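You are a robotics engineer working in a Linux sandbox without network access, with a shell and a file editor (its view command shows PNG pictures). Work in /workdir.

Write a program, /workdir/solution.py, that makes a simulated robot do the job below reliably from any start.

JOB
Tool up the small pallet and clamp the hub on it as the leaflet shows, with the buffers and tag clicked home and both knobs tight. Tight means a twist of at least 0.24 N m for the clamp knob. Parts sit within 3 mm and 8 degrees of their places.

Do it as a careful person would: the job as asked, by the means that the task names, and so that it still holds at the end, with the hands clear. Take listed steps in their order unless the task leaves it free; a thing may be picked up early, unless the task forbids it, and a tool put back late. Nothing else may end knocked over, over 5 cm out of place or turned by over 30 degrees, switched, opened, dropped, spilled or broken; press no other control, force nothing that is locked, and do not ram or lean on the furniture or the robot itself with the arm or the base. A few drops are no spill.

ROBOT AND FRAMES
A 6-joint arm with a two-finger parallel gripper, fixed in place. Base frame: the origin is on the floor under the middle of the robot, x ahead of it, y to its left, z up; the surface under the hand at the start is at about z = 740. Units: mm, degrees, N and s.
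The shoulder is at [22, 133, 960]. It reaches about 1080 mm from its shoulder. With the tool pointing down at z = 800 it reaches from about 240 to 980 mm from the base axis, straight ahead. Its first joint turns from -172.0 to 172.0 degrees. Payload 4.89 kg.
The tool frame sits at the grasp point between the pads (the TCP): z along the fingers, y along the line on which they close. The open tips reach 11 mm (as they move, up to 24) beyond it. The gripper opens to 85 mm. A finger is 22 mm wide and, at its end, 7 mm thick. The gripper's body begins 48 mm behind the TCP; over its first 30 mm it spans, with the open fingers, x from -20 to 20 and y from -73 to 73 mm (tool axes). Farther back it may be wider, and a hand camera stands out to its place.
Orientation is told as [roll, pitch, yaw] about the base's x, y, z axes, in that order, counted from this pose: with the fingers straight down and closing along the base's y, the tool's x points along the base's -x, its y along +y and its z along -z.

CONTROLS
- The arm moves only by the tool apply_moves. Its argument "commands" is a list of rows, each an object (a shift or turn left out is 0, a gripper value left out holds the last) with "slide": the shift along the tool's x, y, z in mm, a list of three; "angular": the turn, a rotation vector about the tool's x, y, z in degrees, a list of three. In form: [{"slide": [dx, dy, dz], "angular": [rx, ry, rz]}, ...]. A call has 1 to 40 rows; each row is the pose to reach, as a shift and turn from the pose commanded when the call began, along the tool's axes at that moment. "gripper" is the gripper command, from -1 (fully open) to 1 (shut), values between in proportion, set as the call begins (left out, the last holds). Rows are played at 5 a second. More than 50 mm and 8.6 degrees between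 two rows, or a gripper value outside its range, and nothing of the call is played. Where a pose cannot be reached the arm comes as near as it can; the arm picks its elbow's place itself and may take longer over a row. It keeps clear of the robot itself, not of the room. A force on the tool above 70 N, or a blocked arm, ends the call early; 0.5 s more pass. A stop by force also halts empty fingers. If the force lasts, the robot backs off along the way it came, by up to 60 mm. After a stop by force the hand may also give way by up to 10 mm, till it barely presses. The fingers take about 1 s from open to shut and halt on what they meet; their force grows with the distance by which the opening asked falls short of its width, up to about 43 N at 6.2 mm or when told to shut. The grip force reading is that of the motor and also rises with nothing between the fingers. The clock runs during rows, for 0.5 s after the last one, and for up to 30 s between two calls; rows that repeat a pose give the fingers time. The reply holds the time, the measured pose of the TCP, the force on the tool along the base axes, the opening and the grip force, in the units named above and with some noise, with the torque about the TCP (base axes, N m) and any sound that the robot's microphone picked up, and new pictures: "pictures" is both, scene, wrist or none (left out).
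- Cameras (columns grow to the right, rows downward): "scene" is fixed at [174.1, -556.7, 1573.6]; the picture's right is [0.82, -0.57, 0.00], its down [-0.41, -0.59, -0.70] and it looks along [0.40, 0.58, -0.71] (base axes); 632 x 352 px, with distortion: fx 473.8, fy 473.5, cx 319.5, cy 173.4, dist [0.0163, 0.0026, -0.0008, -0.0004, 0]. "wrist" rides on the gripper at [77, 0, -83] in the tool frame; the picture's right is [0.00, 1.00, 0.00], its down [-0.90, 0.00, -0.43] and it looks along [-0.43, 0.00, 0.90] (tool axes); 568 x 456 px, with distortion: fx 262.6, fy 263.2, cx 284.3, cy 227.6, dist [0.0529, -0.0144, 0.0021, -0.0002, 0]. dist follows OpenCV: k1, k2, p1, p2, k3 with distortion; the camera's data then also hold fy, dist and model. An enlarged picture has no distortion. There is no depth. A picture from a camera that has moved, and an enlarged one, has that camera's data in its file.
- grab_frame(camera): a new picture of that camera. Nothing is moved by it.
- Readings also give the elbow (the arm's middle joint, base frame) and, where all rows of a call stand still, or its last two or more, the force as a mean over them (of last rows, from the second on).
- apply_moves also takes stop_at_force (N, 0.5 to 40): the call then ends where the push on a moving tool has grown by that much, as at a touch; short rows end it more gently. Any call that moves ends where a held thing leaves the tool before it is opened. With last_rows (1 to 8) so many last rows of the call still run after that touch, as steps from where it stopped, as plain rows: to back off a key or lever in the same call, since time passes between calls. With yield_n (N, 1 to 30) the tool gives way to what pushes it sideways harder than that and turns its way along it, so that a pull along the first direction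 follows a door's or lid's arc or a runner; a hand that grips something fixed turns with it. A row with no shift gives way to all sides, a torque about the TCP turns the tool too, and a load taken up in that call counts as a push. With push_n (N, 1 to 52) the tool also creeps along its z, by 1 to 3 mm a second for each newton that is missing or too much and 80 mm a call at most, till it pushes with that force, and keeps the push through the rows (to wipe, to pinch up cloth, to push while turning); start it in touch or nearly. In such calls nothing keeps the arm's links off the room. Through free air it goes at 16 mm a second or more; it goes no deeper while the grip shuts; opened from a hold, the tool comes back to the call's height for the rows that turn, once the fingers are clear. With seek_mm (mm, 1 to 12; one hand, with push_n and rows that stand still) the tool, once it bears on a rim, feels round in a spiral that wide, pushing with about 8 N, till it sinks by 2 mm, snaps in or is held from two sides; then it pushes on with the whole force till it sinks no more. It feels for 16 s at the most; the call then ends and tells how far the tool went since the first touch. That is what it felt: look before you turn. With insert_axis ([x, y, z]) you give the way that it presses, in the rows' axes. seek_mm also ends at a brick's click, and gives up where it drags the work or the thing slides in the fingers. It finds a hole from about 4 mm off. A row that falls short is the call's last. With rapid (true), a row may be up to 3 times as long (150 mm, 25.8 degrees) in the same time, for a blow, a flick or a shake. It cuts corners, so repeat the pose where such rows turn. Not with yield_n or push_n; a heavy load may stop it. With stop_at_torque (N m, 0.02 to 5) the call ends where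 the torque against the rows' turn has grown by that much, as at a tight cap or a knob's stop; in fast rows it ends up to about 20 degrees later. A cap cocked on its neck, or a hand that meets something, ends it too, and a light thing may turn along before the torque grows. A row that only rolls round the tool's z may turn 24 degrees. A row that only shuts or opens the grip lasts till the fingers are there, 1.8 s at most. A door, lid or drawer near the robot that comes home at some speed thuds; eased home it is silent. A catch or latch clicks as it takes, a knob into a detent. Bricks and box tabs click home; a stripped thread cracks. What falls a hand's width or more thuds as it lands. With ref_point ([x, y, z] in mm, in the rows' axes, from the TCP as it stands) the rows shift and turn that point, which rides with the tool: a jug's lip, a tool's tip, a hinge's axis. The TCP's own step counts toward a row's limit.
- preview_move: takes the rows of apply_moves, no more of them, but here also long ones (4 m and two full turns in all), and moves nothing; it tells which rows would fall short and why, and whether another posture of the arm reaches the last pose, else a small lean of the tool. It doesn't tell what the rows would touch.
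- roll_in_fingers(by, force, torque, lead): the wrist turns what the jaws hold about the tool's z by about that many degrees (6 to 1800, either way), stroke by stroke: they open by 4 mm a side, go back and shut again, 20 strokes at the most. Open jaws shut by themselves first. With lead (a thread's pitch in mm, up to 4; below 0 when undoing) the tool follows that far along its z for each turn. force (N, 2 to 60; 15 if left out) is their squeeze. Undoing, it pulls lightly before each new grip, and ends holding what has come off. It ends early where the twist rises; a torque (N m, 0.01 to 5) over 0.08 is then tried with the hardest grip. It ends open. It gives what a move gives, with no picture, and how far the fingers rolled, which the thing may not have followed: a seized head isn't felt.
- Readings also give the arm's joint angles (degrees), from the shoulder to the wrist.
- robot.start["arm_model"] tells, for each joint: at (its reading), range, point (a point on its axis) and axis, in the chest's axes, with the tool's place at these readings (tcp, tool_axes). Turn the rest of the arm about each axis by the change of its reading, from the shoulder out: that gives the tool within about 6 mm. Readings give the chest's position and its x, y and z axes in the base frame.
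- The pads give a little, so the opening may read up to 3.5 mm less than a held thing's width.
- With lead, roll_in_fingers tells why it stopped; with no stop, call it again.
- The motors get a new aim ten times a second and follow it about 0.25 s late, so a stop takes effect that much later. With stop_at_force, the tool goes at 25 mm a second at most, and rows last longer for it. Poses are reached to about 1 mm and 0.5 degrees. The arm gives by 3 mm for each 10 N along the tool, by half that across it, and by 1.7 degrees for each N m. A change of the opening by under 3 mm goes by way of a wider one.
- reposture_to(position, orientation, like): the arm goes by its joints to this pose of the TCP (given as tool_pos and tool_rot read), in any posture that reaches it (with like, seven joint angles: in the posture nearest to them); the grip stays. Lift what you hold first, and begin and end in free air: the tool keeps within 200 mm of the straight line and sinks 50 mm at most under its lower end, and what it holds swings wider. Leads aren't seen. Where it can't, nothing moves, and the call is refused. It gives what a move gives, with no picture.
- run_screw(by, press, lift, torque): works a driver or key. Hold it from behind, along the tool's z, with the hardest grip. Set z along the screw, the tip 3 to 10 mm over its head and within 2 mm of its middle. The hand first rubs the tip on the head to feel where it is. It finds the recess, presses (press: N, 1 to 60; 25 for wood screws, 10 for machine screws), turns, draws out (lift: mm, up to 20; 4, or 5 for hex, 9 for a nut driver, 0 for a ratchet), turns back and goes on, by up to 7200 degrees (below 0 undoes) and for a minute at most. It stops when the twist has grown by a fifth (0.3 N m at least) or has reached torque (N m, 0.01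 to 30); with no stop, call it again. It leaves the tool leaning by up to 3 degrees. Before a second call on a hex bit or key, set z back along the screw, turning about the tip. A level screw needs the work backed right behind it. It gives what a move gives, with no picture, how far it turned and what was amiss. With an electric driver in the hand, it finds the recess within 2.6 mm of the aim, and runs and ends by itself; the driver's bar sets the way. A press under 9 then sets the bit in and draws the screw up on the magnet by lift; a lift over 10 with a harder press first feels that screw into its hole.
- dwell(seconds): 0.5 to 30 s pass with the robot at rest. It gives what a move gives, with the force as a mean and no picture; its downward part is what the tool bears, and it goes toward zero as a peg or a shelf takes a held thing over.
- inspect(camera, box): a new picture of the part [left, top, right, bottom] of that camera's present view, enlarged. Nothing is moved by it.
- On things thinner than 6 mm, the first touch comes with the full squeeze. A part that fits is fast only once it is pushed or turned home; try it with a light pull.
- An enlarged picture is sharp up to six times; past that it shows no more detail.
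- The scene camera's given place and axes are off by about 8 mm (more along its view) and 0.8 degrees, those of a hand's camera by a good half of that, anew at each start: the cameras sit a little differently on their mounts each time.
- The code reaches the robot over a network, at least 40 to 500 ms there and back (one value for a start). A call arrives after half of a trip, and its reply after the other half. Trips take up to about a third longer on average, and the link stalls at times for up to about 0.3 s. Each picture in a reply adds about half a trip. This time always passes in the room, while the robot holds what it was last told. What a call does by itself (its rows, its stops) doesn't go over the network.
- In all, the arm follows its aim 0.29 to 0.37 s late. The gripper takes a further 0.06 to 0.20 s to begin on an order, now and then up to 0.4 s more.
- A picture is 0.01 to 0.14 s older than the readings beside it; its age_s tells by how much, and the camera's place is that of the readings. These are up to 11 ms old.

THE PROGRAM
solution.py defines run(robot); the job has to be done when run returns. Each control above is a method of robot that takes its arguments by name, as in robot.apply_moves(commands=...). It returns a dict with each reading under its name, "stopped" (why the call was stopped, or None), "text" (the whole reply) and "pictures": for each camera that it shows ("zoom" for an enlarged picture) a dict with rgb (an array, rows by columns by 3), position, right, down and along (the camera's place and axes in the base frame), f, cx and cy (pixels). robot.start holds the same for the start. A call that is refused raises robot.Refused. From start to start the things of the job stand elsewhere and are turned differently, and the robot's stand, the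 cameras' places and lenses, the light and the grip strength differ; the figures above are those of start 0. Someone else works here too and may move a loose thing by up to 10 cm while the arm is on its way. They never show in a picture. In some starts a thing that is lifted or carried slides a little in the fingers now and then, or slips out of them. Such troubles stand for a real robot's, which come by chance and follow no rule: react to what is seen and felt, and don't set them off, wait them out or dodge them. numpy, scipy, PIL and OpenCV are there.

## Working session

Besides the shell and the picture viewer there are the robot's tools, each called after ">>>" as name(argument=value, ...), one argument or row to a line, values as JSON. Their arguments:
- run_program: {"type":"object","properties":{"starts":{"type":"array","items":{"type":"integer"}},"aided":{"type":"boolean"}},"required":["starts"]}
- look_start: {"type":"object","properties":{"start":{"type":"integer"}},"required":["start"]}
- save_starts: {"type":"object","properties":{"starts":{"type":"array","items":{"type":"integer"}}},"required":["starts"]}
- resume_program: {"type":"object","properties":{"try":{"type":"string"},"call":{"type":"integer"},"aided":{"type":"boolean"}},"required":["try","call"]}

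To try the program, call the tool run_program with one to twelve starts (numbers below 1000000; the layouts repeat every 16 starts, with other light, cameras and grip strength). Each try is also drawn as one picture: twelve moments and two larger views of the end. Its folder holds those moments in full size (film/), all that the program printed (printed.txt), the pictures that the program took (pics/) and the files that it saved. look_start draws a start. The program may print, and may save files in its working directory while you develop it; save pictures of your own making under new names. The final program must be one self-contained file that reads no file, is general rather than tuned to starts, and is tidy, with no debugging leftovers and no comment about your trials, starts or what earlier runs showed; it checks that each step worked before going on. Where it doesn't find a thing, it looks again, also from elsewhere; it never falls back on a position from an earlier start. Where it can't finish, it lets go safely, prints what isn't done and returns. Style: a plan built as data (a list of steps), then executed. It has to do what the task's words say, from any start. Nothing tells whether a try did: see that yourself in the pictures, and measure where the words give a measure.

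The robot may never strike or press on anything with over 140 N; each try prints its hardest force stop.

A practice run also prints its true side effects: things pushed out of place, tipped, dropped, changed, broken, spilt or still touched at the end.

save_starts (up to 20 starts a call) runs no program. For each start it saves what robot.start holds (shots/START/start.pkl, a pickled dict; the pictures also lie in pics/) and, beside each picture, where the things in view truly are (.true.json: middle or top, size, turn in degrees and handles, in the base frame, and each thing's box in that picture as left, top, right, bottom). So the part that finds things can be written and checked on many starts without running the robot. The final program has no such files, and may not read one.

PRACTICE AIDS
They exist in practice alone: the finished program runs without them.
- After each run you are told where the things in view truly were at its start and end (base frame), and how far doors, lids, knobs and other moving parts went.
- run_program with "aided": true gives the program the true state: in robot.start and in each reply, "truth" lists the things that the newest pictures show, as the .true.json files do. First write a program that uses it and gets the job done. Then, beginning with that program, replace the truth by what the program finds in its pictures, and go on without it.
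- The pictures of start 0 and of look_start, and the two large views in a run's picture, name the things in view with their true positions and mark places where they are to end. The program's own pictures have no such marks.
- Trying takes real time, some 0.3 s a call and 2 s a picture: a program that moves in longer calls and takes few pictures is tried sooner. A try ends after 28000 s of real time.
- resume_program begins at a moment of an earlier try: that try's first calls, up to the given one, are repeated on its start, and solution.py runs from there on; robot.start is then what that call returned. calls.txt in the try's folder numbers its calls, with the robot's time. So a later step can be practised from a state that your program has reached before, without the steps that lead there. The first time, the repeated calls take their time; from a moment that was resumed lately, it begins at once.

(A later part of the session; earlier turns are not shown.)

```bash
cd /workdir && wc -l src/*.py && cat src/00_head.py src/10_shapes.py
```

```text
  102 src/00_head.py
  189 src/10_shapes.py
  386 src/20_vision.py
  152 src/30_arm.py
  339 src/40_bench.py
  464 src/50_fitter.py
   41 src/90_plan.py
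 1673 total
"""Tools up the small pallet and clamps the hub on it, in the order of the leaflet.

Things are found by fitting their edges to pictures of the wrist camera, which is first
calibrated on the pallet. Lengths are in mm, angles in degrees, poses are 4 x 4 matrices.
"""
import copy
from dataclasses import dataclass
from functools import cached_property
from itertools import islice, product

import cv2
import numpy as np
from scipy.optimize import least_squares
from scipy.spatial import ConvexHull, cKDTree
from scipy.spatial.transform import Rotation

UP = np.array([0.0, 0.0, 1.0])
TABLE_Z = 740.0


class Setback(Exception):
    """A step did not work this time, and may be tried again."""


# ---------------------------------------------------------------- poses

def pose(at=(0, 0, 0), rot=None):
    result = np.eye(4)
    result[:3, 3] = at
    if rot is not None:
        result[:3, :3] = rot
    return result


def turn(x=0.0, y=0.0, z=0.0):
    return Rotation.from_rotvec([x, y, z], degrees=True).as_matrix()


def rotvec(rot):
    return Rotation.from_matrix(rot[:3, :3]).as_rotvec(degrees=True)


def inverse(frame):
    return pose(-frame[:3, :3].T @ frame[:3, 3], frame[:3, :3].T)


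def carry(frame, points):
    return np.asarray(points, float) @ frame[:3, :3].T + frame[:3, 3]


def shifted(frame, by):
    return pose(frame[:3, 3] + by, frame[:3, :3])


def heading(vector):
    return np.degrees(np.arctan2(vector[1], vector[0]))


def lean(frame):
    """The angle between a frame's z and the vertical."""
    return np.degrees(np.arccos(np.clip(frame[2, 2], -1, 1)))


def is_upright(frame):
    return lean(frame) < 5


def is_level(frame):
    """Whether a frame is upright or upside down."""
    return abs(frame[2, 2]) > 0.99


def best(entries):
    """The entry that begins with the highest score."""
    return max(entries, key=lambda entry: entry[0])


def wrap(angle, period=360.0):
    return (angle + period / 2) % period - period / 2


def length(vectors):
    return np.linalg.norm(vectors, axis=-1)


def unit(vectors):
    return vectors / np.maximum(length(vectors), 1e-9)[..., None]


def compass(count, start=0.0):
    """Level unit vectors, evenly spread."""
    angles = np.radians(start + np.arange(count) * 360 / count)
    return np.c_[np.cos(angles), np.sin(angles), np.zeros(count)]


def grid(centre, reach, step):
    """A level square of points, as rows (y) by columns (x) by 3."""
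    ticks = np.arange(-round(reach / step), round(reach / step) + 1) * step
    x, y = np.meshgrid(ticks, ticks)
    return np.stack([x, y, 0 * x], -1) + np.asarray(centre, float)


# ---------------------------------------------------------------- shapes

def circle_edge(radius, z, at=(0, 0), bright=0):
    """Edge rows: point, tangent, and the way to the brighter side where that is known."""
    spokes = compass(int(np.clip(4 * radius, 8, 60)))
    return np.c_[radius * spokes + [*at, z], np.cross(UP, spokes), bright * spokes]


def line_edge(start, end, spacing, bright=0):
    count = max(2, int(length(end - start) / spacing))
    points = np.linspace(start, end, 2 * count + 1)[1::2]
    tangent = np.tile(unit(end - start), (count, 1))
    return np.c_[points, tangent, bright * np.cross(tangent, UP)]


class Shape:
    """A turned profile [(radius, z)] and/or a prism (corners, low, high), with its edges."""

    def __init__(self, profile=(), prism=None, circles=(), bright=0):
        self.profile = np.array(profile, float).reshape(-1, 2)
        self.prism = prism
        edges = [circle_edge(*circle) for circle in circles]
        hull = [radius * compass(24) + z * UP for radius, z in self.profile]
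        if prism:
            corners, low, high = prism
            corners = np.c_[corners, np.zeros(len(corners))]
            corners = corners[np.argsort(heading(corners.T))]
            following = np.roll(corners, -1, 0)
            self.sectors = heading(corners.T)
            self.walls = unit(np.cross(following - corners, UP))
            self.wall_gaps = (self.walls * corners).sum(1)
            for z in (low, high):
                hull.append(corners + z * UP)
                edges += [line_edge(a + z * UP, b + z * UP, 4 if bright else 2, bright)
                          for a, b in zip(corners, following)]
        self.edges = np.vstack(edges)
        self.hull = np.vstack(hull)
        self.height = self.hull[:, 2].max()
        self.middle = (self.hull[:, 2].min() + self.height) / 2 * UP
        self.size = length(self.hull - self.middle).max()

    def holds(self, points, inset=0.12):
        """Which points lie inside."""
        z = points[..., 2]
        inside = np.zeros(z.shape, bool)
        if len(self.profile):
            radii, levels = self.profile.T
            limit = np.minimum(np.interp(z - inset, levels, radii, 0, 0),
                               np.interp(z + inset, levels, radii, 0, 0))
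            inside |= np.hypot(points[..., 0], points[..., 1]) < limit - inset
        if self.prism:
            wall = np.searchsorted(self.sectors, heading(np.moveaxis(points, -1, 0))) - 1
            inside |= (((points * self.walls[wall]).sum(-1) < self.wall_gaps[wall] - inset)
                       & (z > self.prism[1] + inset) & (z < self.prism[2] - inset))
        return inside

    def hides(self, points, eye):
        """Which points the shape hides from the eye."""
        rays = unit(eye - points)
        nearest = ((self.middle - points) * rays).sum(1)
        half = self.size ** 2 - length(self.middle - points) ** 2 + nearest ** 2
        passing = np.flatnonzero((half > 0) & (nearest + np.sqrt(np.abs(half)) > 0.5))
        nearest, half = nearest[passing, None], np.sqrt(half[passing, None])
        entry = np.maximum(nearest - half, 0.5)
        steps = entry + (nearest + half - entry) * np.linspace(0, 1, 24) ** 1.7
        hidden = np.zeros(len(points), bool)
        hidden[passing] = self.holds(
            points[passing, None] + steps[..., None] * rays[passing, None]).any(1)
        return hidden

    def outline(self, eye):
        """Edge rows of the creases, and of the lines where the eye grazes a turned face."""
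        rows = [self.edges]
        for (r0, z0), (r1, z1) in zip(self.profile, self.profile[1:]):
            if z1 - z0 < 2:
                continue
            graze = (r0 + (r1 - r0) * (eye[2] - z0) / (z1 - z0)) / max(length(eye[:2]), 1e-6)
            for sign in (-1, 1) if abs(graze) < 0.9 else ():
                spoke = compass(1, heading(eye) + sign * np.degrees(np.arccos(graze)))[0]
                start, end = r0 * spoke + z0 * UP, r1 * spoke + z1 * UP
                across = length(np.cross(unit(end - start), unit(eye - start)))
                rows.append(line_edge(start, end, 1.2 / max(across, 0.05)))
        return np.vstack(rows)

    @cached_property
    def skin(self):
        """Points all over the surface."""
        ticks = [np.arange(low - 1.5, high + 3, 3.0)
                 for low, high in zip(self.hull.min(0), self.hull.max(0))]
        points = np.stack(np.meshgrid(*ticks), -1).reshape(-1, 3)
        shell = points[self.holds(points, 0) & ~self.holds(points, 2.5)]
        bands = [np.interp(z, *self.profile.T[::-1]) * compass(16) + z * UP
                 for z in (np.linspace(*self.profile[[0, -1], 1], 16) if len(self.profile) else ())]
        return np.vstack([shell, self.edges[:, :3], *bands])

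    @cached_property
    def lies(self):
        """The poses, other than upright, in which the shape can rest on a level surface."""
        rim = self.hull[:, 1:] if not len(self.profile) else self.hull[:, ::2]
        hull = ConvexHull(rim)
        result = []
        for (a, b), (*normal, gap) in zip(rim[hull.simplices], hull.equations):
            balance = (self.middle[1:] * 1.15 - a) @ unit(b - a)
            if (normal[0] > -1e-6 and normal[1] > -0.99 and length(b - a) > 7
                    and -2 < balance < length(b - a) + 2):
                result.append(pose(-gap * UP, turn(x=-90 - heading(normal))))
        return result


def box(size_x, size_y, low, high, bright=0):
    corners = [(x * size_x / 2, y * size_y / 2) for x in (-1, 1) for y in (-1, 1)]
    return Shape(prism=(corners, low, high), bright=bright)


def mirrored(corners):
    return [(x, side * y) for x, y in corners for side in (-1, 1)]


@dataclass(frozen=True, eq=False)
class Part:
    name: str
    shape: Shape
    colour: str
    width: float           # between the fingers
    waist: float           # the height at which it is held
    clarity: float         # the score that its edges reach in a good picture
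    period: float = 0      # the turn after which it looks the same; 0 if it is round
    flats: float = 0       # the turn between the ways in which it can be held; 0 for any

    @property
    def rests(self):
        """The ways in which it can rest; a plain prism is the same either way up."""
        return [pose()] + [lie for lie in self.shape.lies if len(self.shape.profile) or lean(lie) < 170]


BUFFER = Part("corner buffer", Shape(
    [(3.2, 0), (4, 1.2), (4, 9), (10.4, 9), (11, 9.8), (11, 23), (9, 27)],
    circles=[(3.9, 1.2), (10.9, 9.8), (10.95, 23), (9, 26.8)]), "yellow", 22, 17.5, 0.72)
TAG = Part("data tag", Shape(
    [(5, 0), (6, 1.2), (6, 8), (12.6, 8), (13, 8.5), (13, 20), (12, 21)],
    circles=[(5.9, 1.2), (12.9, 8.3), (12.95, 19.9), (9.2, 21), (8.2, 21), (6, 21), (5, 21)]),
    "green", 26, 16, 0.82)
CENTRE_PIN = Part("centre pin", Shape(
    [(4, 0), (5, 1.5), (5, 9), (8.6, 9), (9.5, 10.3), (9.5, 38), (6, 46)],
    circles=[(4.9, 1.5), (9.4, 10.3), (9.5, 38), (6.1, 45.7), (5.9, 46)]), "grey", 19, 26, 0.52)
INDEX_PIN = Part("index pin", Shape(
    [(2.2, 0), (3, 1), (3, 9), (5.2, 9), (6, 10), (6, 22.4), (5.4, 23), (3.3, 23), (3.3, 31),
     (1.5, 36)], circles=[(2.9, 1), (5.95, 10), (5.95, 22.5), (1.5, 36)]), "red", 12, 17.5, 0.58)
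REST_PAD = Part("rest pad", Shape(
    [(3.2, 0), (4, 1.2), (4, 9), (7.2, 9), (8, 9.8), (8, 23.7), (7, 25)],
    circles=[(3.9, 1.2), (7.95, 9.8), (7.95, 23.7), (7, 25)]), "brass", 16, 17.5, 0.68)
HEEL_POST = Part("heel post", Shape(
    [(4, 0), (5, 1.2), (5, 9), (7, 9), (8, 10), (8, 36.4), (7.6, 37), (3, 37), (3, 41), (1.5, 44)],
    circles=[(4.9, 1.2), (7.9, 10), (7.8, 36.8), (3, 37), (1.5, 44)]), "grey", 16, 26, 0.54)
HUB = Part("flanged hub", Shape(
    [(47.7, 0), (47.9, 12), (20, 12), (20, 32)],
    circles=[(47.7, 0), (47.8, 12), (19.9, 32), (10.1, 32, (0, 0), 1)]
    + [(4.1, 12, 35 * spoke[:2], 1) for spoke in compass(4)]), "grey", 40, 21, 0.85, period=90)
STRAP = Part("strap clamp", Shape(
    prism=(mirrored([(-36.8, 6), (-25, 11.9), (35, 11.9), (36.8, 10)]), 0, 12),
    circles=[(4.9, 12, (-7, 0), 1), (4, 12, (25, 0), 1)]), "blue", 24, 7.5, 0.8, period=360, flats=90)
KNOB = Part("clamp knob", Shape(
    [(9, 0), (9, 12)], prism=(np.r_[16.9 * compass(12, 15), 15.3 * compass(12)][:, :2], 12, 26),
    circles=[(9, 0), (4.3, 0), (4.3, 26)]), "orange", 33, 18.5, 0.74, period=30, flats=30)

DECK = 16.0  # the height of the pallet's top
CORNER_HOLES = [(-106, -68), (106, -68), (106, 68), (-106, 68)]
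TAG_HOLE, CENTRE_HOLE, INDEX_HOLE = (-56, -66), (0, 0), (0, -35)
PAD_HOLES = [(0, 36), (-31.18, -18), (31.18, -18)]
POST_HOLES = [(-96, 0), (96, 0)]
STUDS = [(-64, 0), (64, 0)]
RINGS = ([(hole, 5.55) for hole in CORNER_HOLES + PAD_HOLES]
         + [(hole, 6.55) for hole in POST_HOLES + [CENTRE_HOLE]]
         + [(TAG_HOLE, 7.55), (INDEX_HOLE, 4.55)])
PLATE = Shape(
    prism=(mirrored([(-125, 77.5), (-115, 87.5), (115, 87.5), (125, 77.5)]), 0, DECK), bright=1,
    circles=[(radius - 0.75 * side, DECK, hole, side) for hole, radius in RINGS for side in (-1, 1)])
STUD = Shape([(4, 0), (4, 47.6), (3.1, 49)], circles=[(3.1, 49)])
BARE_PALLET = [(PLATE, pose())] + [(STUD, pose((*stud, DECK))) for stud in STUDS]

LEAFLET = [(box(297, 420, -1, 0, bright=-1), pose(rot=turn(y=-62)) @ pose((148.5, 0, 0)))]
LEAFLET_FACE = carry(LEAFLET[0][1], grid((0, 0, 0), 1, 0.04).reshape(-1, 3) * [148.5, 210, 0])


def alone(part):
    """A model is a list of shapes with their poses; this is the model of one part."""
    return [(part.shape, pose())]
```

```bash
cd /workdir && cat src/50_fitter.py
```

```text
# ---------------------------------------------------------------- handling

TILTS = (-62, 28)  # how far the tool can tilt close to the table
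SPARE = 12.0       # how much wider than a part the fingers open
PITCH = 1.25       # of the studs
SURE = 0.68        # the likeness at which a part is taken to be there
ASIDES = np.vstack([0 * UP, 0.9 * compass(4), 1.4 * compass(4, 45), 2.2 * compass(2)])
SNUG, TIGHT = 0.3, 0.4  # the twists in N m to which a knob is run down, and then tightened


@dataclass(frozen=True)
class Step:
    action: str          # "set", "click", "screw" or "tighten"
    part: Part
    at: tuple            # on the pallet
    level: float         # of the part's foot over the pallet's top, when it is home
    travel: float        # from the first touch to home
    yaw: float = 0.0

    @property
    def place(self):
        return pose((*self.at, DECK + self.level), turn(z=self.yaw))


def grip_width(part, in_tool):
    if part is STRAP:
        return np.ptp(carry(in_tool, part.shape.hull)[:, 1])
    return part.width


class Fitter:
    """Picks parts up and fits them to the pallet."""

    def __init__(self, bench):
        self.bench, self.arm = bench, bench.arm
        self.misses = 0      # how often the part has not gone in since it was gripped
        self.last_held_at = None
        self.placed = False  # whether the present step's part may be in its place already
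        self.fast = False    # whether it has been found to be clicked home, or tight

    # -- finding and picking

    def grasp(self, sighting, yaw, tilt):
        """The tool pose that holds the part, with the fingertips just clear of its floor."""
        part, frame = sighting.part, sighting.frame
        rotation = tool_rotation(yaw, tilt)
        reach = finger_reach(grip_width(part, pose(rot=rotation.T) @ frame))
        waist = carry(frame, part.waist * UP)
        floor = carry(frame, part.shape.hull)[:, 2].min()
        tips = waist + (5 if is_upright(frame) and not tilt else 7) * rotation[:, 2]
        tips[2] = max(tips[2], floor + 1.8 + 11 * abs(rotation[2, 0]))
        return pose(tips - reach * rotation[:, 2], rotation)

    def placings(self, step, in_tool):
        """The tool poses, in the pallet's frame, that put a part so held into its place."""
        return [step.place @ pose(rot=turn(z=yaw)) @ inverse(in_tool)
                for yaw in np.arange(0, 360, step.part.period or 10)]

    def merit(self, tool, balls, obstacles):
        """How good a pose is: clear of things, with the wrist near the middle of its range."""
        gap = self.bench.clearance(tool, balls, obstacles, 12.0)
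        if gap < 0.5:
            return -np.inf
        return min(gap, 6) + 0.3 * gap - 0.008 * abs(self.arm.posture(tool)[0])

    def next_rest(self, part, in_tool):
        """The most upright way to set down a part so held: its lean, and the tool's tilt."""
        in_hand = heading([-in_tool[2, 2], in_tool[0, 2]])
        for rest in sorted([0.0] + [lean(lie) for lie in part.shape.lies]):
            for tilt in (wrap(rest - in_hand), wrap(-rest - in_hand)):
                if TILTS[0] - 6 <= tilt <= TILTS[1] + 6:
                    return rest, tilt
        return 180.0, 0.0

    def choose_grasp(self, step, sighting):
        """The best yaw and tilt; if possible, such that the part can go straight to its place."""
        part, frame, bench = sighting.part, sighting.frame, self.bench
        obstacles = bench.obstacles(without=sighting)
        if is_level(frame):
            yaws = heading(frame[:3, 0]) + np.arange(0, 360, part.flats or 10)
        else:
            yaws = heading(frame[:3, 2]) + np.array([0, 180])
        choices = []
        for tilts in ([0], range(TILTS[0], 46, 5)):
            for yaw, tilt in product(yaws, tilts):
                tool = self.grasp(sighting, yaw, tilt)
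                in_tool = inverse(tool) @ frame
                width = grip_width(part, in_tool)
                balls = hand_balls(min(width + SPARE, 85))
                merit = self.merit(tool, balls, obstacles)
                for near in (tool @ pose((0, 0, -20)), tool @ pose((0, 0, -55)),
                             shifted(tool, 15 * UP)):
                    merit = merit if np.isinf(merit) else min(merit, self.merit(near, balls, obstacles))
                if np.isinf(merit):
                    continue
                direct = is_upright(frame) and not tilt and width < part.width + 5
                if direct and part.period > 45:
                    onward = max(self.merit(bench.pallet @ placing, balls, obstacles)
                                 for placing in self.placings(step, in_tool))
                    direct = np.isfinite(onward)
                    merit += 0.3 * (onward - 9) if direct else 0
                rest, down = self.next_rest(part, in_tool)
                merit -= 3 * (not direct) + 0.2 * rest + 0.02 * (width - part.width)
                merit -= sum(2.5 * max(angle / limit for limit in TILTS) ** 2 for angle in (tilt, down))
                choices.append((merit, yaw, tilt))
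            if choices and max(choices)[0] > 3:
                break
        if not choices:
            raise Setback(f"the {part.name} cannot be reached")
        return max(choices)[1:]

    def locate(self, step):
        """Looks at a loose part from above; searches ever wider if it is not there."""
        bench, part = self.bench, step.part
        sighting = max((seen for seen in bench.loose if seen.part is part), default=None,
                       key=lambda seen: seen.score + 0.3 * (bench.off_pallet(seen.middle) < 20))
        if sighting is None:
            bench.survey(fallen=part)
            self.placed = bench.lacks(part)
            raise Setback(f"no {part.name} was in sight")
        try:
            rotations = [tool_rotation(*self.choose_grasp(step, sighting))]
        except Setback:
            rotations = []
        offsets = [(60, 0, 110), (35, 0, 130), (0, 0, 140), (0, 0, 200)]
        self.arm.grip(85)
        if bench.visit(bench.viewpoints(sighting.middle, offsets, rotations)):
            above = bench.look(sighting.middle, 35 + part.shape.size).behind(bench.fixtures()[1:])
            frame = match_turned([above], part, sighting.frame, (-8, -4, 0, 4, 8), 9, 0.75)[1]
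            if likeness([above], part, frame)[0] > 0.5:
                sighting.frame = frame
                return sighting, above
        self.dismiss(sighting)

    def dismiss(self, sighting):
        """Gives up a sighting that a close look does not bear out, and looks round for the part."""
        self.bench.loose.remove(sighting)
        self.bench.dismissed.append(sighting)
        self.bench.search_round(sighting.middle, sighting.part)
        raise Setback(f"the {sighting.part.name} was not where it had been seen")

    def pick(self, step):
        """Takes a loose part in the hand, and lifts it a little."""
        bench, arm, part = self.bench, self.arm, step.part
        sighting, above = self.locate(step)
        yaw, tilt = self.choose_grasp(step, sighting)
        self.hover(sighting, self.grasp(sighting, yaw, tilt))
        close = bench.look(sighting.middle, part.shape.size + 8).behind(bench.fixtures()[1:])
        before = sighting.frame
        score, frame = recognise([above, close], part, sighting.middle, part.rests,
                                 bench.floors(sighting.middle))
        sighting.frame = frame
        if score < SURE or bench.is_fitted(sighting):
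            self.dismiss(sighting)
        turned = wrap(rotvec(frame @ inverse(before))[2], is_level(frame) and part.period or 360)
        if abs(lean(frame) - lean(before)) > 10 or abs(turned) > 12:
            raise Setback(f"the {part.name} lies otherwise than it seemed")
        self.close_on(sighting, self.grasp(sighting, yaw + turned, tilt))
        bench.loose.remove(sighting)
        if arm.follow([shifted(arm.aim, 15 * UP)], pace=5, stop_at_force=15) and self.still_holding():
            self.let_go(arm.opening + SPARE)
            self.placed = True
            raise Setback(f"the {part.name} does not come off")

    def hover(self, sighting, tool):
        self.arm.grip(grip_width(sighting.part, inverse(tool) @ sighting.frame) + SPARE)
        self.bench.travel(tool @ pose((0, 0, -50)))

    def close_on(self, sighting, tool):
        """Goes in along the fingers, shuts them on the part, and notes how it lies in them."""
        arm, part, frame = self.arm, sighting.part, sighting.frame
        width = grip_width(part, inverse(tool) @ frame)
        if arm.follow([tool @ pose((0, 0, -40)), tool], pace=5, stop_at_force=8):
            self.let_go(width + SPARE)
            raise Setback(f"the fingers met something on the way to the {part.name}")
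        arm.grip(0)
        if abs(arm.opening - width) > 3.5:
            self.let_go(max(width, arm.opening) + SPARE)
            raise Setback(f"the fingers did not close on the {part.name}")
        in_tool = inverse(arm.tool) @ frame
        if part.flats or not is_level(frame):
            along = frame[:3, 0] if is_level(frame) else frame[:3, 2]
            askew = wrap(heading(along) - heading(arm.tool[:3, 1]) + 90,
                         part.flats if is_level(frame) else 180)
            in_tool[:3, :3] = arm.tool[:3, :3].T @ turn(z=-askew) @ frame[:3, :3]
        in_tool[1, 3] -= carry(in_tool, part.waist * UP)[1]
        self.bench.held = Sighting(part, in_tool, sighting.score)
        self.bench.held.frame = self.look_in_hand(1.5, 0.3)
        self.last_held_at, self.misses = arm.tool[:3, 3], 0

    def look_in_hand(self, reach, depth):
        """The held part's pose in the tool frame, if it is off by up to reach, and by depth."""
        part, expected = self.bench.held.part, self.bench.held.frame
        view = self.bench.look(carry(self.arm.tool, self.bench.held.middle), part.shape.size + 6)
        frame = match([view], alone(part), view.tool @ expected, reach, 0.5, 200)[1]
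        axes = pose(carry(frame, part.waist * UP), view.tool[:3, :3])
        slack = (1.5, 0.3, depth, 0.2, 2.3 * depth, 0.5)
        return inverse(view.tool) @ fit([view], alone(part), frame, slack, axes=axes)[1]

    def check_hold(self):
        """Makes sure that the part is still in the hand, and follows it if it has slid."""
        held = self.bench.held
        if not self.still_holding():
            raise Setback(f"the {held.part.name} slipped out of the fingers")
        self.last_held_at = self.arm.tool[:3, 3]
        seen = self.look_in_hand(6.0, 1.8)
        view_line = unit(held.middle - self.bench.camera_in_tool[:3, 3])
        slide = carry(seen, held.part.shape.hull) - carry(held.frame, held.part.shape.hull)
        if length(np.cross(slide, view_line)).mean() > 0.4:
            held.frame = seen

    def still_holding(self):
        held = self.bench.held
        return abs(self.arm.opening - grip_width(held.part, held.frame)) < 3.5

    def let_go(self, width):
        """Opens the fingers and draws them back along themselves."""
        self.arm.grip(width)
        self.bench.held = None
        self.arm.follow([self.arm.aim @ pose((0, 0, -45))], pace=8)

    # -- setting down

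    def set_down(self):
        """Puts the held part on a free spot of the table, as upright as the hold allows."""
        bench, arm, held = self.bench, self.arm, self.bench.held
        obstacles = bench.obstacles()
        spots = grid(bench.on_table(bench.centre), 500, 20.0).reshape(-1, 3)
        spots = spots[bench.is_bare(spots) & (np.abs(arm.radius(spots) - 620) < 190)]
        room = np.minimum(obstacles.query(spots + 10 * UP, distance_upper_bound=90)[0], 90)
        spots = spots[np.argsort(0.03 * length(spots - arm.tool[:3, 3]) - room)[:60:2]]
        balls = hand_balls(min(arm.opening + SPARE, 85))

        def standing(spot, yaw):
            rotation = tool_rotation(yaw, self.next_rest(held.part, held.frame)[1])
            hull = carry(held.frame, held.part.shape.hull) @ rotation.T
            return pose(spot - [*(rotation @ held.middle)[:2], hull[:, 2].min()], rotation)

        merit, _, spot, yaw = max(
            (min(self.merit(shifted(standing(spot, yaw), rise * UP), balls, obstacles)
                 for rise in (0, 40)) - 0.1 * rank, (rank, yaw), spot, yaw)
            for rank, spot in enumerate(spots) for yaw in range(0, 360, 20))
        if np.isinf(merit):
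            raise Setback(f"there is no room to set the {held.part.name} down")
        bench.travel(shifted(standing(spot, yaw), 25 * UP))
        self.check_hold()
        tool = standing(spot, yaw)
        arm.follow([shifted(tool, 20 * UP), shifted(tool, 4 * UP)], pace=5, stop_at_force=4)
        self.touch_down(12, pace=0.5)

    def touch_down(self, depth, pace):
        """Lowers the held part until it bears, and lets it go."""
        arm, held = self.arm, self.bench.held
        arm.follow([shifted(arm.aim, -depth * UP)], pace=pace, stop_at_force=2.5)
        self.bench.loose.append(Sighting(held.part, arm.tool @ held.frame, 3.0))
        self.let_go(arm.opening + SPARE)

    # -- fitting

    def fit_to_insert(self, step):
        """Whether the part is so held that it can go into its place without a new grip."""
        bench, held = self.bench, self.bench.held
        balls, obstacles = hand_balls(self.arm.opening + 8), bench.obstacles()
        return (self.misses < 2 and lean(held.frame) > 168
                and grip_width(held.part, held.frame) < held.part.width + 5
                and any(np.isfinite(self.merit(bench.pallet @ placing, balls, obstacles))
                        for placing in self.placings(step, held.frame)))

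    def bring_over(self, step):
        """Holds the part over its place; gives the part's pose for when it is home."""
        bench, arm = self.bench, self.arm
        balls, obstacles = hand_balls(arm.opening + 8), bench.obstacles()
        placing = max(self.placings(step, bench.held.frame),
                      key=lambda tool: self.merit(bench.pallet @ tool, balls, obstacles)
                      - 0.01 * length((tool @ bench.camera_in_tool)[:2, 3]))
        seated = placing @ bench.held.frame
        target = (bench.pallet @ seated)[:3, 3] + step.travel * UP
        rotation = (bench.pallet @ placing)[:3, :3]
        if not bench.visit(bench.viewpoints(target, [(70, 0, 125), (60, 0, 160)], [rotation])):
            raise Setback("the pallet cannot be reached")
        above = bench.look(target, 110)
        bench.track_pallet([above])
        bench.travel(shifted(bench.pallet @ placing, (step.travel + 30) * UP))
        close = bench.look(target, 60 + step.part.shape.size)
        bench.track_pallet([above, close])
        self.check_hold()
        return bench.pallet @ seated

    def lower(self, home, force, pace=1.2):
        """Goes down toward home until it bears with this force; gives the height that is left."""
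        self.arm.follow([shifted(home, -(2 + 0.3 * force) * UP)], pace=pace, stop_at_force=force)
        return self.arm.tool[2, 3] - home[2, 3]

    def insert(self, step):
        """Brings the held part down to just over its place, and seats it."""
        arm = self.arm
        seated = self.bring_over(step)
        home = seated @ inverse(self.bench.held.frame)
        self.placed = True
        self.misses += 1
        if arm.follow([shifted(home, (step.travel + rise) * UP) for rise in (23, 7)],
                      pace=5, stop_at_force=6):
            arm.follow([shifted(arm.aim, 25 * UP)], pace=5)
            raise Setback(f"the {step.part.name} did not get down to its place")
        self.seat(step, seated, step.travel + 3)

    def seat(self, step, seated, height):
        """Lowers the held part home from that height, trying round about where it meets a rim."""
        arm = self.arm
        home = pose(seated[:3, 3] - arm.tool[:3, :3] @ self.bench.held.frame[:3, 3], arm.aim[:3, :3])
        arm.sounds.clear()
        for aside in ASIDES @ home[:3, :3].T * [1, 1, 0]:
            arm.follow([shifted(home, height * UP + aside)], pace=5, stop_at_force=10)
            left = self.lower(shifted(home, aside), 6)
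            if step.action == "click" and not arm.sounds and left < step.travel - 3:
                left = self.lower(shifted(home, aside), 18)
            if not self.still_holding() or left > step.travel + 5:
                break
            if left < (step.travel - 1.2 if step.action == "screw" else 2.5):
                self.fast = step.action == "click" and ("snap" in arm.sounds or self.resists_pull())
                if self.fast or step.action != "click":
                    return self.finish(step)
            if left < height - 8:
                home = shifted(home, aside)
            height = left + 3
            arm.follow([shifted(arm.aim, 3 * UP)], pace=5, stop_at_force=15)
        arm.follow([shifted(arm.aim, (step.travel + 25) * UP)], pace=5, stop_at_force=15)
        raise Setback(f"the {step.part.name} did not go into its place")

    def resists_pull(self):
        stopped = self.arm.follow([shifted(self.arm.aim, 5 * UP)], pace=0.8, stop_at_force=3)
        return bool(stopped) and self.still_holding()

    def finish(self, step):
        """Runs a knob down until it is snug; lets go."""
        self.bench.held = None
        for _ in range(5 if step.action == "screw" else 0):
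            if self.roll(1800, torque=SNUG):
                break
        self.let_go(step.part.width + 8)

    def roll(self, angle, **limits):
        stopped = self.arm.call("roll_in_fingers", by=angle, force=25,
                                lead=float(np.copysign(PITCH, angle)), **limits)
        self.arm.forget_aim()
        return stopped

    def grip_in_place(self, step, seen, rolls=(0,)):
        """Takes hold of the part where it is seen on the pallet, with room for these rolls."""
        part, bench = step.part, self.bench
        sighting = Sighting(part, bench.pallet @ seen, 1.0)
        balls, obstacles = hand_balls(part.width + SPARE), bench.obstacles()
        tool = max((self.grasp(sighting, heading(sighting.frame[:3, 0]) + yaw, 0)
                    for yaw in range(0, 360, 180 if part is STRAP else 30)),
                   key=lambda tool: min(self.merit(tool @ pose(rot=turn(z=roll)), balls, obstacles)
                                        for roll in rolls))
        self.hover(sighting, tool)
        self.close_on(sighting, tool)

    def reseat(self, step, seen):
        """Takes a part that is in its place, but not home, the rest of the way."""
        self.grip_in_place(step, seen)
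        if step.part is KNOB:
            self.roll(-360)
            self.arm.grip(0)
        self.seat(step, self.bench.pallet @ step.place, (seen - step.place)[2, 3])

    def tighten(self, step, seen):
        """Turns a seated knob on by small steps; tells whether it now takes twist enough."""
        arm = self.arm
        self.grip_in_place(step, seen, range(0, 121, 20))
        twists = [0.0] * 6
        while np.mean(twists[-6:]) < TIGHT and len(twists) < 46:
            arm.call("apply_moves", commands=[{"angular": [0, 0, 1.5]}, {"angular": [0, 0, 3]}])
            twists.append(arm.reply["moment"][2])
        arm.forget_aim()
        self.let_go(KNOB.width + SPARE)
        return np.mean(twists[-6:]) >= TIGHT

    def examine(self, step):
        """The pose on the pallet in which the part is seen at or over its place, or None."""
        bench, part = self.bench, step.part
        middle = carry(bench.pallet @ step.place, part.shape.middle)
        if not bench.visit(bench.viewpoints(middle, [(-20, 0, 105), (-30, 0, 150)],
                                            [self.arm.aim[:3, :3]])):
            raise Setback("the pallet cannot be reached")
        self.arm.grip(85)
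        view = bench.look(middle, 80 + part.shape.size / 2)
        bench.track_pallet([view.behind([(part.shape, bench.pallet @ step.place)])])
        view = view.behind(bench.fixtures())
        yaws = np.arange(0, 30, 3) if part is KNOB else [0]
        heights = []
        for rise in range(int(step.travel) + 2):
            raised = shifted(step.place, rise * UP)
            score, frame = match_turned([view], part, bench.pallet @ raised, yaws, 0.5, 0.5)
            heights.append((score - 0.015 * rise, raised, frame))
        _, raised, frame = best(heights)
        if likeness([view], part, frame, (0.7, 0.7, 0.5, 0, 0, 1))[0] < SURE:
            return None
        return pose(raised[:3, 3], bench.pallet[:3, :3].T @ frame[:3, :3])

    # -- the steps

    def search_for_dropped(self, part):
        """Looks for a part along the way since it was last known to be in the hand."""
        start, end = self.last_held_at, self.arm.tool[:3, 3]
        count = 1 + int(length(end - start) / 200)
        for point in np.linspace(start, end, 2 * count + 1)[-2::-2]:
            self.bench.search_round(point, part)
            if not self.bench.lacks(part, SURE):
                break

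    def begin(self, step):
        """Sets out on a step; one that tightens finds its part in place already."""
        bench = self.bench
        self.placed, self.fast = step.action == "tighten", False
        if self.placed:
            bench.assembly = [(shape, place) for shape, place in bench.assembly
                              if length((place - step.place)[:3, 3]) > 1]

    def attempt(self, step):
        """Takes the step on from wherever it stands; tells whether it is done."""
        bench = self.bench
        if bench.held and not self.still_holding():
            bench.held = None
            if not self.placed:
                self.search_for_dropped(step.part)
        if bench.held or not self.placed:
            self.placed = False
            if not bench.held:
                self.pick(step)
            if not self.fit_to_insert(step):
                self.set_down()
                return False
            self.insert(step)
        seen = self.examine(step)
        if seen is None:
            self.placed = step.action == "tighten"
            self.search_for_dropped(step.part)
            raise Setback(f"the {step.part.name} does not sit in its place")
        if (seen - step.place)[2, 3] > 2.5 or step.action == "click" and not self.fast:
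            self.reseat(step, seen)
            return False
        if step.action == "tighten" and not self.fast:
            self.fast = self.tighten(step, seen)
            return False
        bench.assembly.append((step.part.shape, pose(step.place[:3, 3], seen[:3, :3])))
        if step.part in bench.wanted:
            bench.wanted.remove(step.part)
        return True

    def withdraw(self):
        """Puts down what is still in the hand, and lifts the hand clear of everything."""
        bench, arm = self.bench, self.arm
        if bench.held and self.still_holding():
            try:
                self.set_down()
            except Setback:
                self.touch_down(arm.tool[2, 3] - bench.table, pace=3)
        bench.held = None
        bench.travel(bench.waypoint(arm.aim, bench.table + 260, 560))
        return True
```

```bash
cd /workdir && cat src/30_arm.py src/90_plan.py; cat dev/hooks.py
```

```text
# ---------------------------------------------------------------- the arm

POINTING_DOWN = np.diag([-1.0, 1.0, -1.0])


def tool_rotation(yaw, tilt=0.0, roll=0.0):
    """A positive tilt lowers the camera, a negative one raises it."""
    return turn(z=yaw) @ turn(y=-tilt) @ turn(x=roll) @ POINTING_DOWN


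class Arm:
    """Moves the robot, and keeps track of the pose that it was last told."""

    def __init__(self, robot):
        self.robot = robot
        self.reply = robot.start
        self.sounds = []
        self.forget_aim()
        model = robot.start["arm_model"]
        points, axes = np.array(model["point"]), np.array(model["axis"])
        self.shoulder = points[0] + robot.start["chest position"]
        self.offset = (points[6] - points[0]) @ axes[1]
        self.upper_arm = length(np.cross(points[3] - points[1], axes[1]))
        self.forearm = length(np.cross(points[4] - points[3], axes[1]))
        self.wrist = abs((points[6] - points[5]) @ axes[5])
        self.hand = (model["tcp"] - points[5]) @ axes[6]
        self.roll_limit = min(np.abs(model["range"][6])) - 3

    @property
    def tool(self):
        roll, pitch, yaw = self.reply["tool_rot"]
        return pose(self.reply["tool_pos"], tool_rotation(yaw, -pitch, roll))

    @property
    def opening(self):
        return self.reply["opening"]

    def bearing(self, point):
        return heading(point - self.shoulder)

    def radius(self, point):
        return length((point - self.shoulder)[..., :2])

    def around(self, radius, bearing, z):
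        return np.r_[self.shoulder[:2] + radius * compass(1, bearing)[0, :2], z]

    def posture(self, tool):
        """The last joint's angle and balls that cover the links, or None out of reach."""
        along = tool[:3, 2]
        head = tool[:3, 3] - self.hand * along
        if self.radius(head) < 290:
            return None
        swing = self.bearing(head) - np.degrees(np.arcsin(self.offset / self.radius(head)))
        ahead, side = compass(4, swing)[:2]
        outward = unit(np.cross(along, side))
        wrist = head - self.wrist * outward - self.offset * side
        span = length(wrist - self.shoulder)
        roll = heading([-outward @ tool[:3, 0], outward @ tool[:3, 1]])
        if (not 200 < span < self.upper_arm + self.forearm - 4 or abs(along @ side) > 0.93
                or abs(roll) > self.roll_limit or (wrist - self.shoulder) @ ahead < 130):
            return None
        line = unit(wrist - self.shoulder)
        foot = (self.upper_arm ** 2 - self.forearm ** 2 + span ** 2) / (2 * span)
        elbow = (self.shoulder + foot * line
                 + np.sqrt(self.upper_arm ** 2 - foot ** 2) * np.cross(line, side))
        centres = np.vstack([np.linspace(wrist, elbow, 10),
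                             np.linspace(wrist - 25 * side, wrist + self.offset * side, 6),
                             np.linspace(head - (self.wrist + 25) * outward, head, 5),
                             np.linspace(head - 25 * along, head + 100 * along, 5)])
        return roll, np.c_[centres, np.full(len(centres), 47.0)]

    def sweep(self, start, end):
        """Poses from start to end, round the base, that keep the wrist off its stops."""
        def coordinates(tool):
            roll, pitch, yaw = Rotation.from_matrix(
                tool[:3, :3] @ POINTING_DOWN).as_euler("xyz", degrees=True)
            at, posture = tool[:3, 3], self.posture(tool)
            joint = posture[0] if posture else self.reply["joint angles"][-1]
            spin = wrap(yaw - self.bearing(at) + joint) - joint
            return np.array([self.radius(at), self.bearing(at), at[2], spin, -pitch, roll])

        first, last = coordinates(start), coordinates(end)
        count = 2 + int(np.max(np.abs(last - first) / [15, 1.5, 15, 8, 5, 5]))
        return [pose(self.around(radius, bearing, z), tool_rotation(bearing + spin, tilt, roll))
                for radius, bearing, z, spin, tilt, roll in np.linspace(first, last, count)[1:]]

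    def follow(self, path, pace=36.0, **options):
        """Goes through the poses at up to pace mm a row; tells why it stopped, if it did."""
        path = [self.aim] + list(path)
        legs = [inverse(a) @ b for a, b in zip(path, path[1:])]
        ends = np.cumsum([0] + [max(length(leg[:3, 3]) / pace, length(rotvec(leg)) / 7.5, 1e-6)
                                for leg in legs])
        easing = [gap / pace for gap in (0.0, 2.5, 11.0, 28.0)
                  if gap / pace < min(1, ends[-1] / 2)]
        cruise = np.linspace(easing[-1], ends[-1] - easing[-1],
                             2 + int(ends[-1] - 2 * easing[-1]))[1:-1]
        rows = []
        for moment in np.r_[easing[1:], cruise, ends[-1] - easing[::-1]]:
            leg = min(np.searchsorted(ends, moment), len(legs)) - 1
            share = (moment - ends[leg]) / (ends[leg + 1] - ends[leg])
            rows.append(path[leg] @ pose(share * legs[leg][:3, 3],
                                         turn(*share * rotvec(legs[leg]))))
        while rows:
            steps = [inverse(self.aim) @ row for row in rows[:40]]
            count = next((i for i, step in enumerate(steps) if length(rotvec(step)) > 150), 40)
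            commands = [{"slide": step[:3, 3].tolist(), "angular": rotvec(step).tolist()}
                        for step in steps[:count]]
            self.call("apply_moves", commands=commands, **options)
            if self.reply["stopped"]:
                self.forget_aim()
                return self.reply["stopped"]
            spread = np.eye(6)
            spread[:3, 3:] = np.radians(np.cross((rows[:count][-1] - self.aim)[:3, 3], np.eye(3)))
            self.doubt = spread @ self.doubt @ spread.T + np.diag(np.repeat([0.04, 0.01], 3) ** 2)
            self.aim, rows = rows[:count][-1], rows[count:]
        return self.correct_aim(turned=length(rotvec(inverse(path[0]) @ path[-1])) > 1)

    def forget_aim(self):
        self.aim, self.doubt = self.tool, np.diag(np.repeat([1.0, 0.4], 3) ** 2)

    def correct_aim(self, turned):
        """Filters the scatter of single moves out of what is known of the commanded pose."""
        miss = np.r_[(self.tool - self.aim)[:3, 3], rotvec(self.tool @ inverse(self.aim))]
        if length(miss[:3]) > 5 or length(miss[3:]) > 2:
            self.forget_aim()
            return "the pose was not reached"
        scatter = np.diag(np.repeat([0.4, 0.25 if turned else 2.0], 3) ** 2)
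        gain = self.doubt @ np.linalg.inv(self.doubt + scatter)
        change = gain @ miss
        self.aim = pose(self.aim[:3, 3] + change[:3], turn(*change[3:]) @ self.aim[:3, :3])
        self.doubt = self.doubt - gain @ self.doubt
        return None

    def go(self, path, pace=36.0, **options):
        stopped = self.follow(path, pace, **options)
        if stopped:
            raise Setback(f"a move ended early ({stopped})")

    def grip(self, width):
        command = float(np.clip(1 - width / 42.5, -1, 1))
        self.call("apply_moves", commands=[{}], gripper=command)

    def call(self, control, **arguments):
        try:
            self.reply = getattr(self.robot, control)(**arguments)
        except self.robot.Refused as refusal:
            raise Setback(f"the robot refused a move ({refusal})") from refusal
        if self.reply.get("heard"):
            self.sounds.append(str(self.reply["heard"]))
        return self.reply["stopped"]


# ---------------------------------------------------------------- the plan

PLAN = (
    [Step("click", BUFFER, hole, -9, 9) for hole in CORNER_HOLES]
    + [Step("click", TAG, TAG_HOLE, -8, 8),
       Step("set", INDEX_PIN, INDEX_HOLE, -9, 9),
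       Step("set", CENTRE_PIN, CENTRE_HOLE, -9, 9)]
    + [Step("set", REST_PAD, hole, -9, 9) for hole in PAD_HOLES]
    + [Step("set", HEEL_POST, hole, -9, 9) for hole in POST_HOLES]
    + [Step("set", HUB, CENTRE_HOLE, 16, 21)]
    + [Step("set", STRAP, (71 * side, 0), 28, 21, yaw=90 - 90 * side) for side in (-1, 1)]
    + [Step("screw", KNOB, stud, 40, 9) for stud in STUDS]
    + [Step("tighten", KNOB, stud, 40, 9) for stud in STUDS])


def persist(action, tries):
    """Repeats the action until it tells of success; tells whether it did."""
    for _ in range(tries):
        try:
            if action():
                return True
        except Setback as setback:
            print(f"Setback: {setback}.")
    return False


def run(robot):
    bench = Bench(robot, [step.part for step in PLAN if step.action != "tighten"])
    fitter = Fitter(bench)
    to_do = list(PLAN)
    if persist(lambda: bench.survey() or bench.loose, 3):
        for step in PLAN:
            fitter.begin(step)
            if not persist(lambda: fitter.attempt(step), 14):
                break
            to_do.remove(step)
    persist(fitter.withdraw, 3)
    for step in to_do:
        print(f"Not done: {step.action} the {step.part.name} at {step.at} on the pallet.")
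    if not to_do:
        print("The pallet is tooled up, and the hub is clamped.")


# DEV HOOKS
import time as _time, traceback as _tb, pickle as _pk
np.set_printoptions(suppress=True,linewidth=200,precision=2)
_S={'n':0,'pic':0}
def _fp(T): return f"{T[:3,3].round(1)} lean{lean(T):.1f} yaw{heading(T[:3,0]):.1f}"
def _ft(T): return f"{T[:3,3].round(2)} ax{np.degrees(T[:2,2]).round(1)} yaw{heading(T[:3,0]):.1f}"
def _wrap(cls,name,after=None,before=None):
    f=getattr(cls,name) if cls else globals()[name]
    def g(*a,**k):
        pre=before(*a,**k) if before else None
        r=f(*a,**k)
        if after: after(r,pre,*a,**k)
        return r
    setattr(cls,name,g) if cls else globals().__setitem__(name,g)
class _R:
    def __init__(s,r): s.r=r; s.start=r.start; s.Refused=r.Refused
    def __getattr__(s,n):
        def g(**k):
            r=getattr(s.r,n)(**k); _S['n']+=1
            if n=='inspect': _S['pic']+=1; print(f"      #{_S['n']} pic{_S['pic']}")
            elif 'tool_pos' in r:
                ex={a:b for a,b in r.items() if a in('heard','fingers rolled','strokes','the tool went since the first touch')}
                print(f"      #{_S['n']} t{r['clock']} {n[:5]} {len(k.get('commands',[]))}",{a:(round(b,2) if isinstance(b,float) else b) for a,b in k.items() if a!='commands'},r['tool_pos'],r['tool_rot'],'F',r['wrist_force'],'Mz',r['moment'][2],'o',r['opening'],(r['stopped'] or '')[:110],ex or '')
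            return r
        return g
_wrap(None,'calibrate',lambda r,p,*a:print('  calib',r[0],_fp(r[1]),round(r[2],3)))
_wrap(None,'find_pallet',lambda r,p,*a:print('  find_pallet',round(r[0],2),_fp(r[1])))
_wrap(None,'find_leaflet',lambda r,p,*a:print('  leaflet',round(r[0],2),_fp(r[1])))
def _m(r,p,*a,**k):
    import sys
    f=sys._getframe(2); 
    while f.f_code.co_name.startswith('<'): f=f.f_back
    if f.f_code.co_name in('track_pallet',): print('     match',f.f_code.co_name,round(r[0],2),(r[1]-a[2])[:3,3])
_wrap(None,'match',_m); _wrap(None,'match_turned',_m)
_wrap(Bench,'take_stock',lambda r,p,s,*a,**k:print('  stock','; '.join(f"{x.part.name} {x.score:.2f} {x.middle.round(0)}"+(f" LEAN{lean(x.frame):.0f}" if lean(x.frame)>1 else '') for x in s.loose if x not in p)),lambda s,*a,**k:list(s.loose))
_wrap(Bench,'track_pallet',lambda r,p,s,*a:print('    pallet',_fp(s.pallet)))
_wrap(Fitter,'choose_grasp',lambda r,p,s,st,sg:print('    grasp',np.array(r),'r',round(s.arm.radius(sg.middle))))
_wrap(Fitter,'look_in_hand',lambda r,p,s,*a:print('    inhand 0',_ft(r),'exp',_ft(s.bench.held.frame)))
def _lk(r,p,*a,**k):
    import sys
    n=sys._getframe(2).f_code.co_name
    if n in('pick','locate','examine'): print('     match',n,'likeness',round(r[0],2),_fp(r[1]))
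_wrap(None,'likeness',_lk); _wrap(None,'recognise',_lk)
def _mt(r,p,*a,**k): _S.setdefault('mt',[]).append(round(float(r[0]),2))
_wrap(None,'match_turned',_mt)
_wrap(Fitter,'examine',lambda r,p,s,st:print('    examine',None if r is None else (r-st.place)[:3,3].round(1),max(_S['mt'])),lambda *a:_S.update(mt=[]))
_wrap(Fitter,'reseat',None,lambda *a:print('  reseat'))
_wrap(Fitter,'lower',lambda r,p,s,h,*a,**k:print('    lower left',round(r,2),'xy',(s.arm.tool-h)[:2,3],s.arm.sounds))
_wrap(Fitter,'attempt',None,lambda s,st:print(f"== {st.part.name} {st.at} call {_S['n']} t{s.arm.reply['clock']} cpu{_time.process_time():.0f}"))
import io as _io, zlib as _z, base64 as _b64
def _names():
    N={}
    for k,v in list(globals().items()):
        if isinstance(v,Part): N[k]=v; N[k+'.shape']=v.shape
        elif isinstance(v,Shape): N[k]=v
    for i,st in enumerate(PLAN): N[f'PLAN{i}']=st
    return N
def _dump(f,st):
    ids={id(v):k for k,v in _names().items()}; ids[id(f.arm.robot)]='robot'
    class P(_pk.Pickler):
        def persistent_id(s,o):
            if isinstance(o,type) and globals().get(o.__name__) is o and o.__name__ in('Fitter','Bench','Arm','Sighting','View'): return 'cls:'+o.__name__
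            if isinstance(o,np.ndarray) and o.ndim==3 and o.dtype==np.uint8: return 'img:%d,%d'%o.shape[:2]
            return ids.get(id(o))
    b=_io.BytesIO(); P(b).dump((f,PLAN.index(st),_S['n'])); open(f"state_{_S['n']}.bin",'wb').write(_z.compress(b.getvalue()))
def _load(text,robot):
    N=_names(); N['robot']=robot
    class U(_pk.Unpickler):
        def persistent_load(s,k):
            return globals()[k[4:]] if k[:4]=='cls:' else np.zeros((*map(int,k[4:].split(',')),3),np.uint8) if k[:4]=='img:' else N[k]
    f,i,_S['n']=U(_io.BytesIO(_z.decompress(_b64.b64decode(text)))).load(); return f,i
_wrap(Fitter,'attempt',None,_dump)
_wrap(Fitter,'insert',None,_dump)
_wrap(Fitter,'set_down',None,lambda s,*a:print('  set_down',_ft(s.bench.held.frame)))
_run=run
def run(robot):
    t=_time.time()
    try: _run(_R(robot))
    except Exception: print('CRASH',_tb.format_exc())
    print('\n'*3+' '*2600+f"calls {_S['n']} pics {_S['pic']} cpu {_time.process_time():.0f} real {_time.time()-t:.0f}")
```

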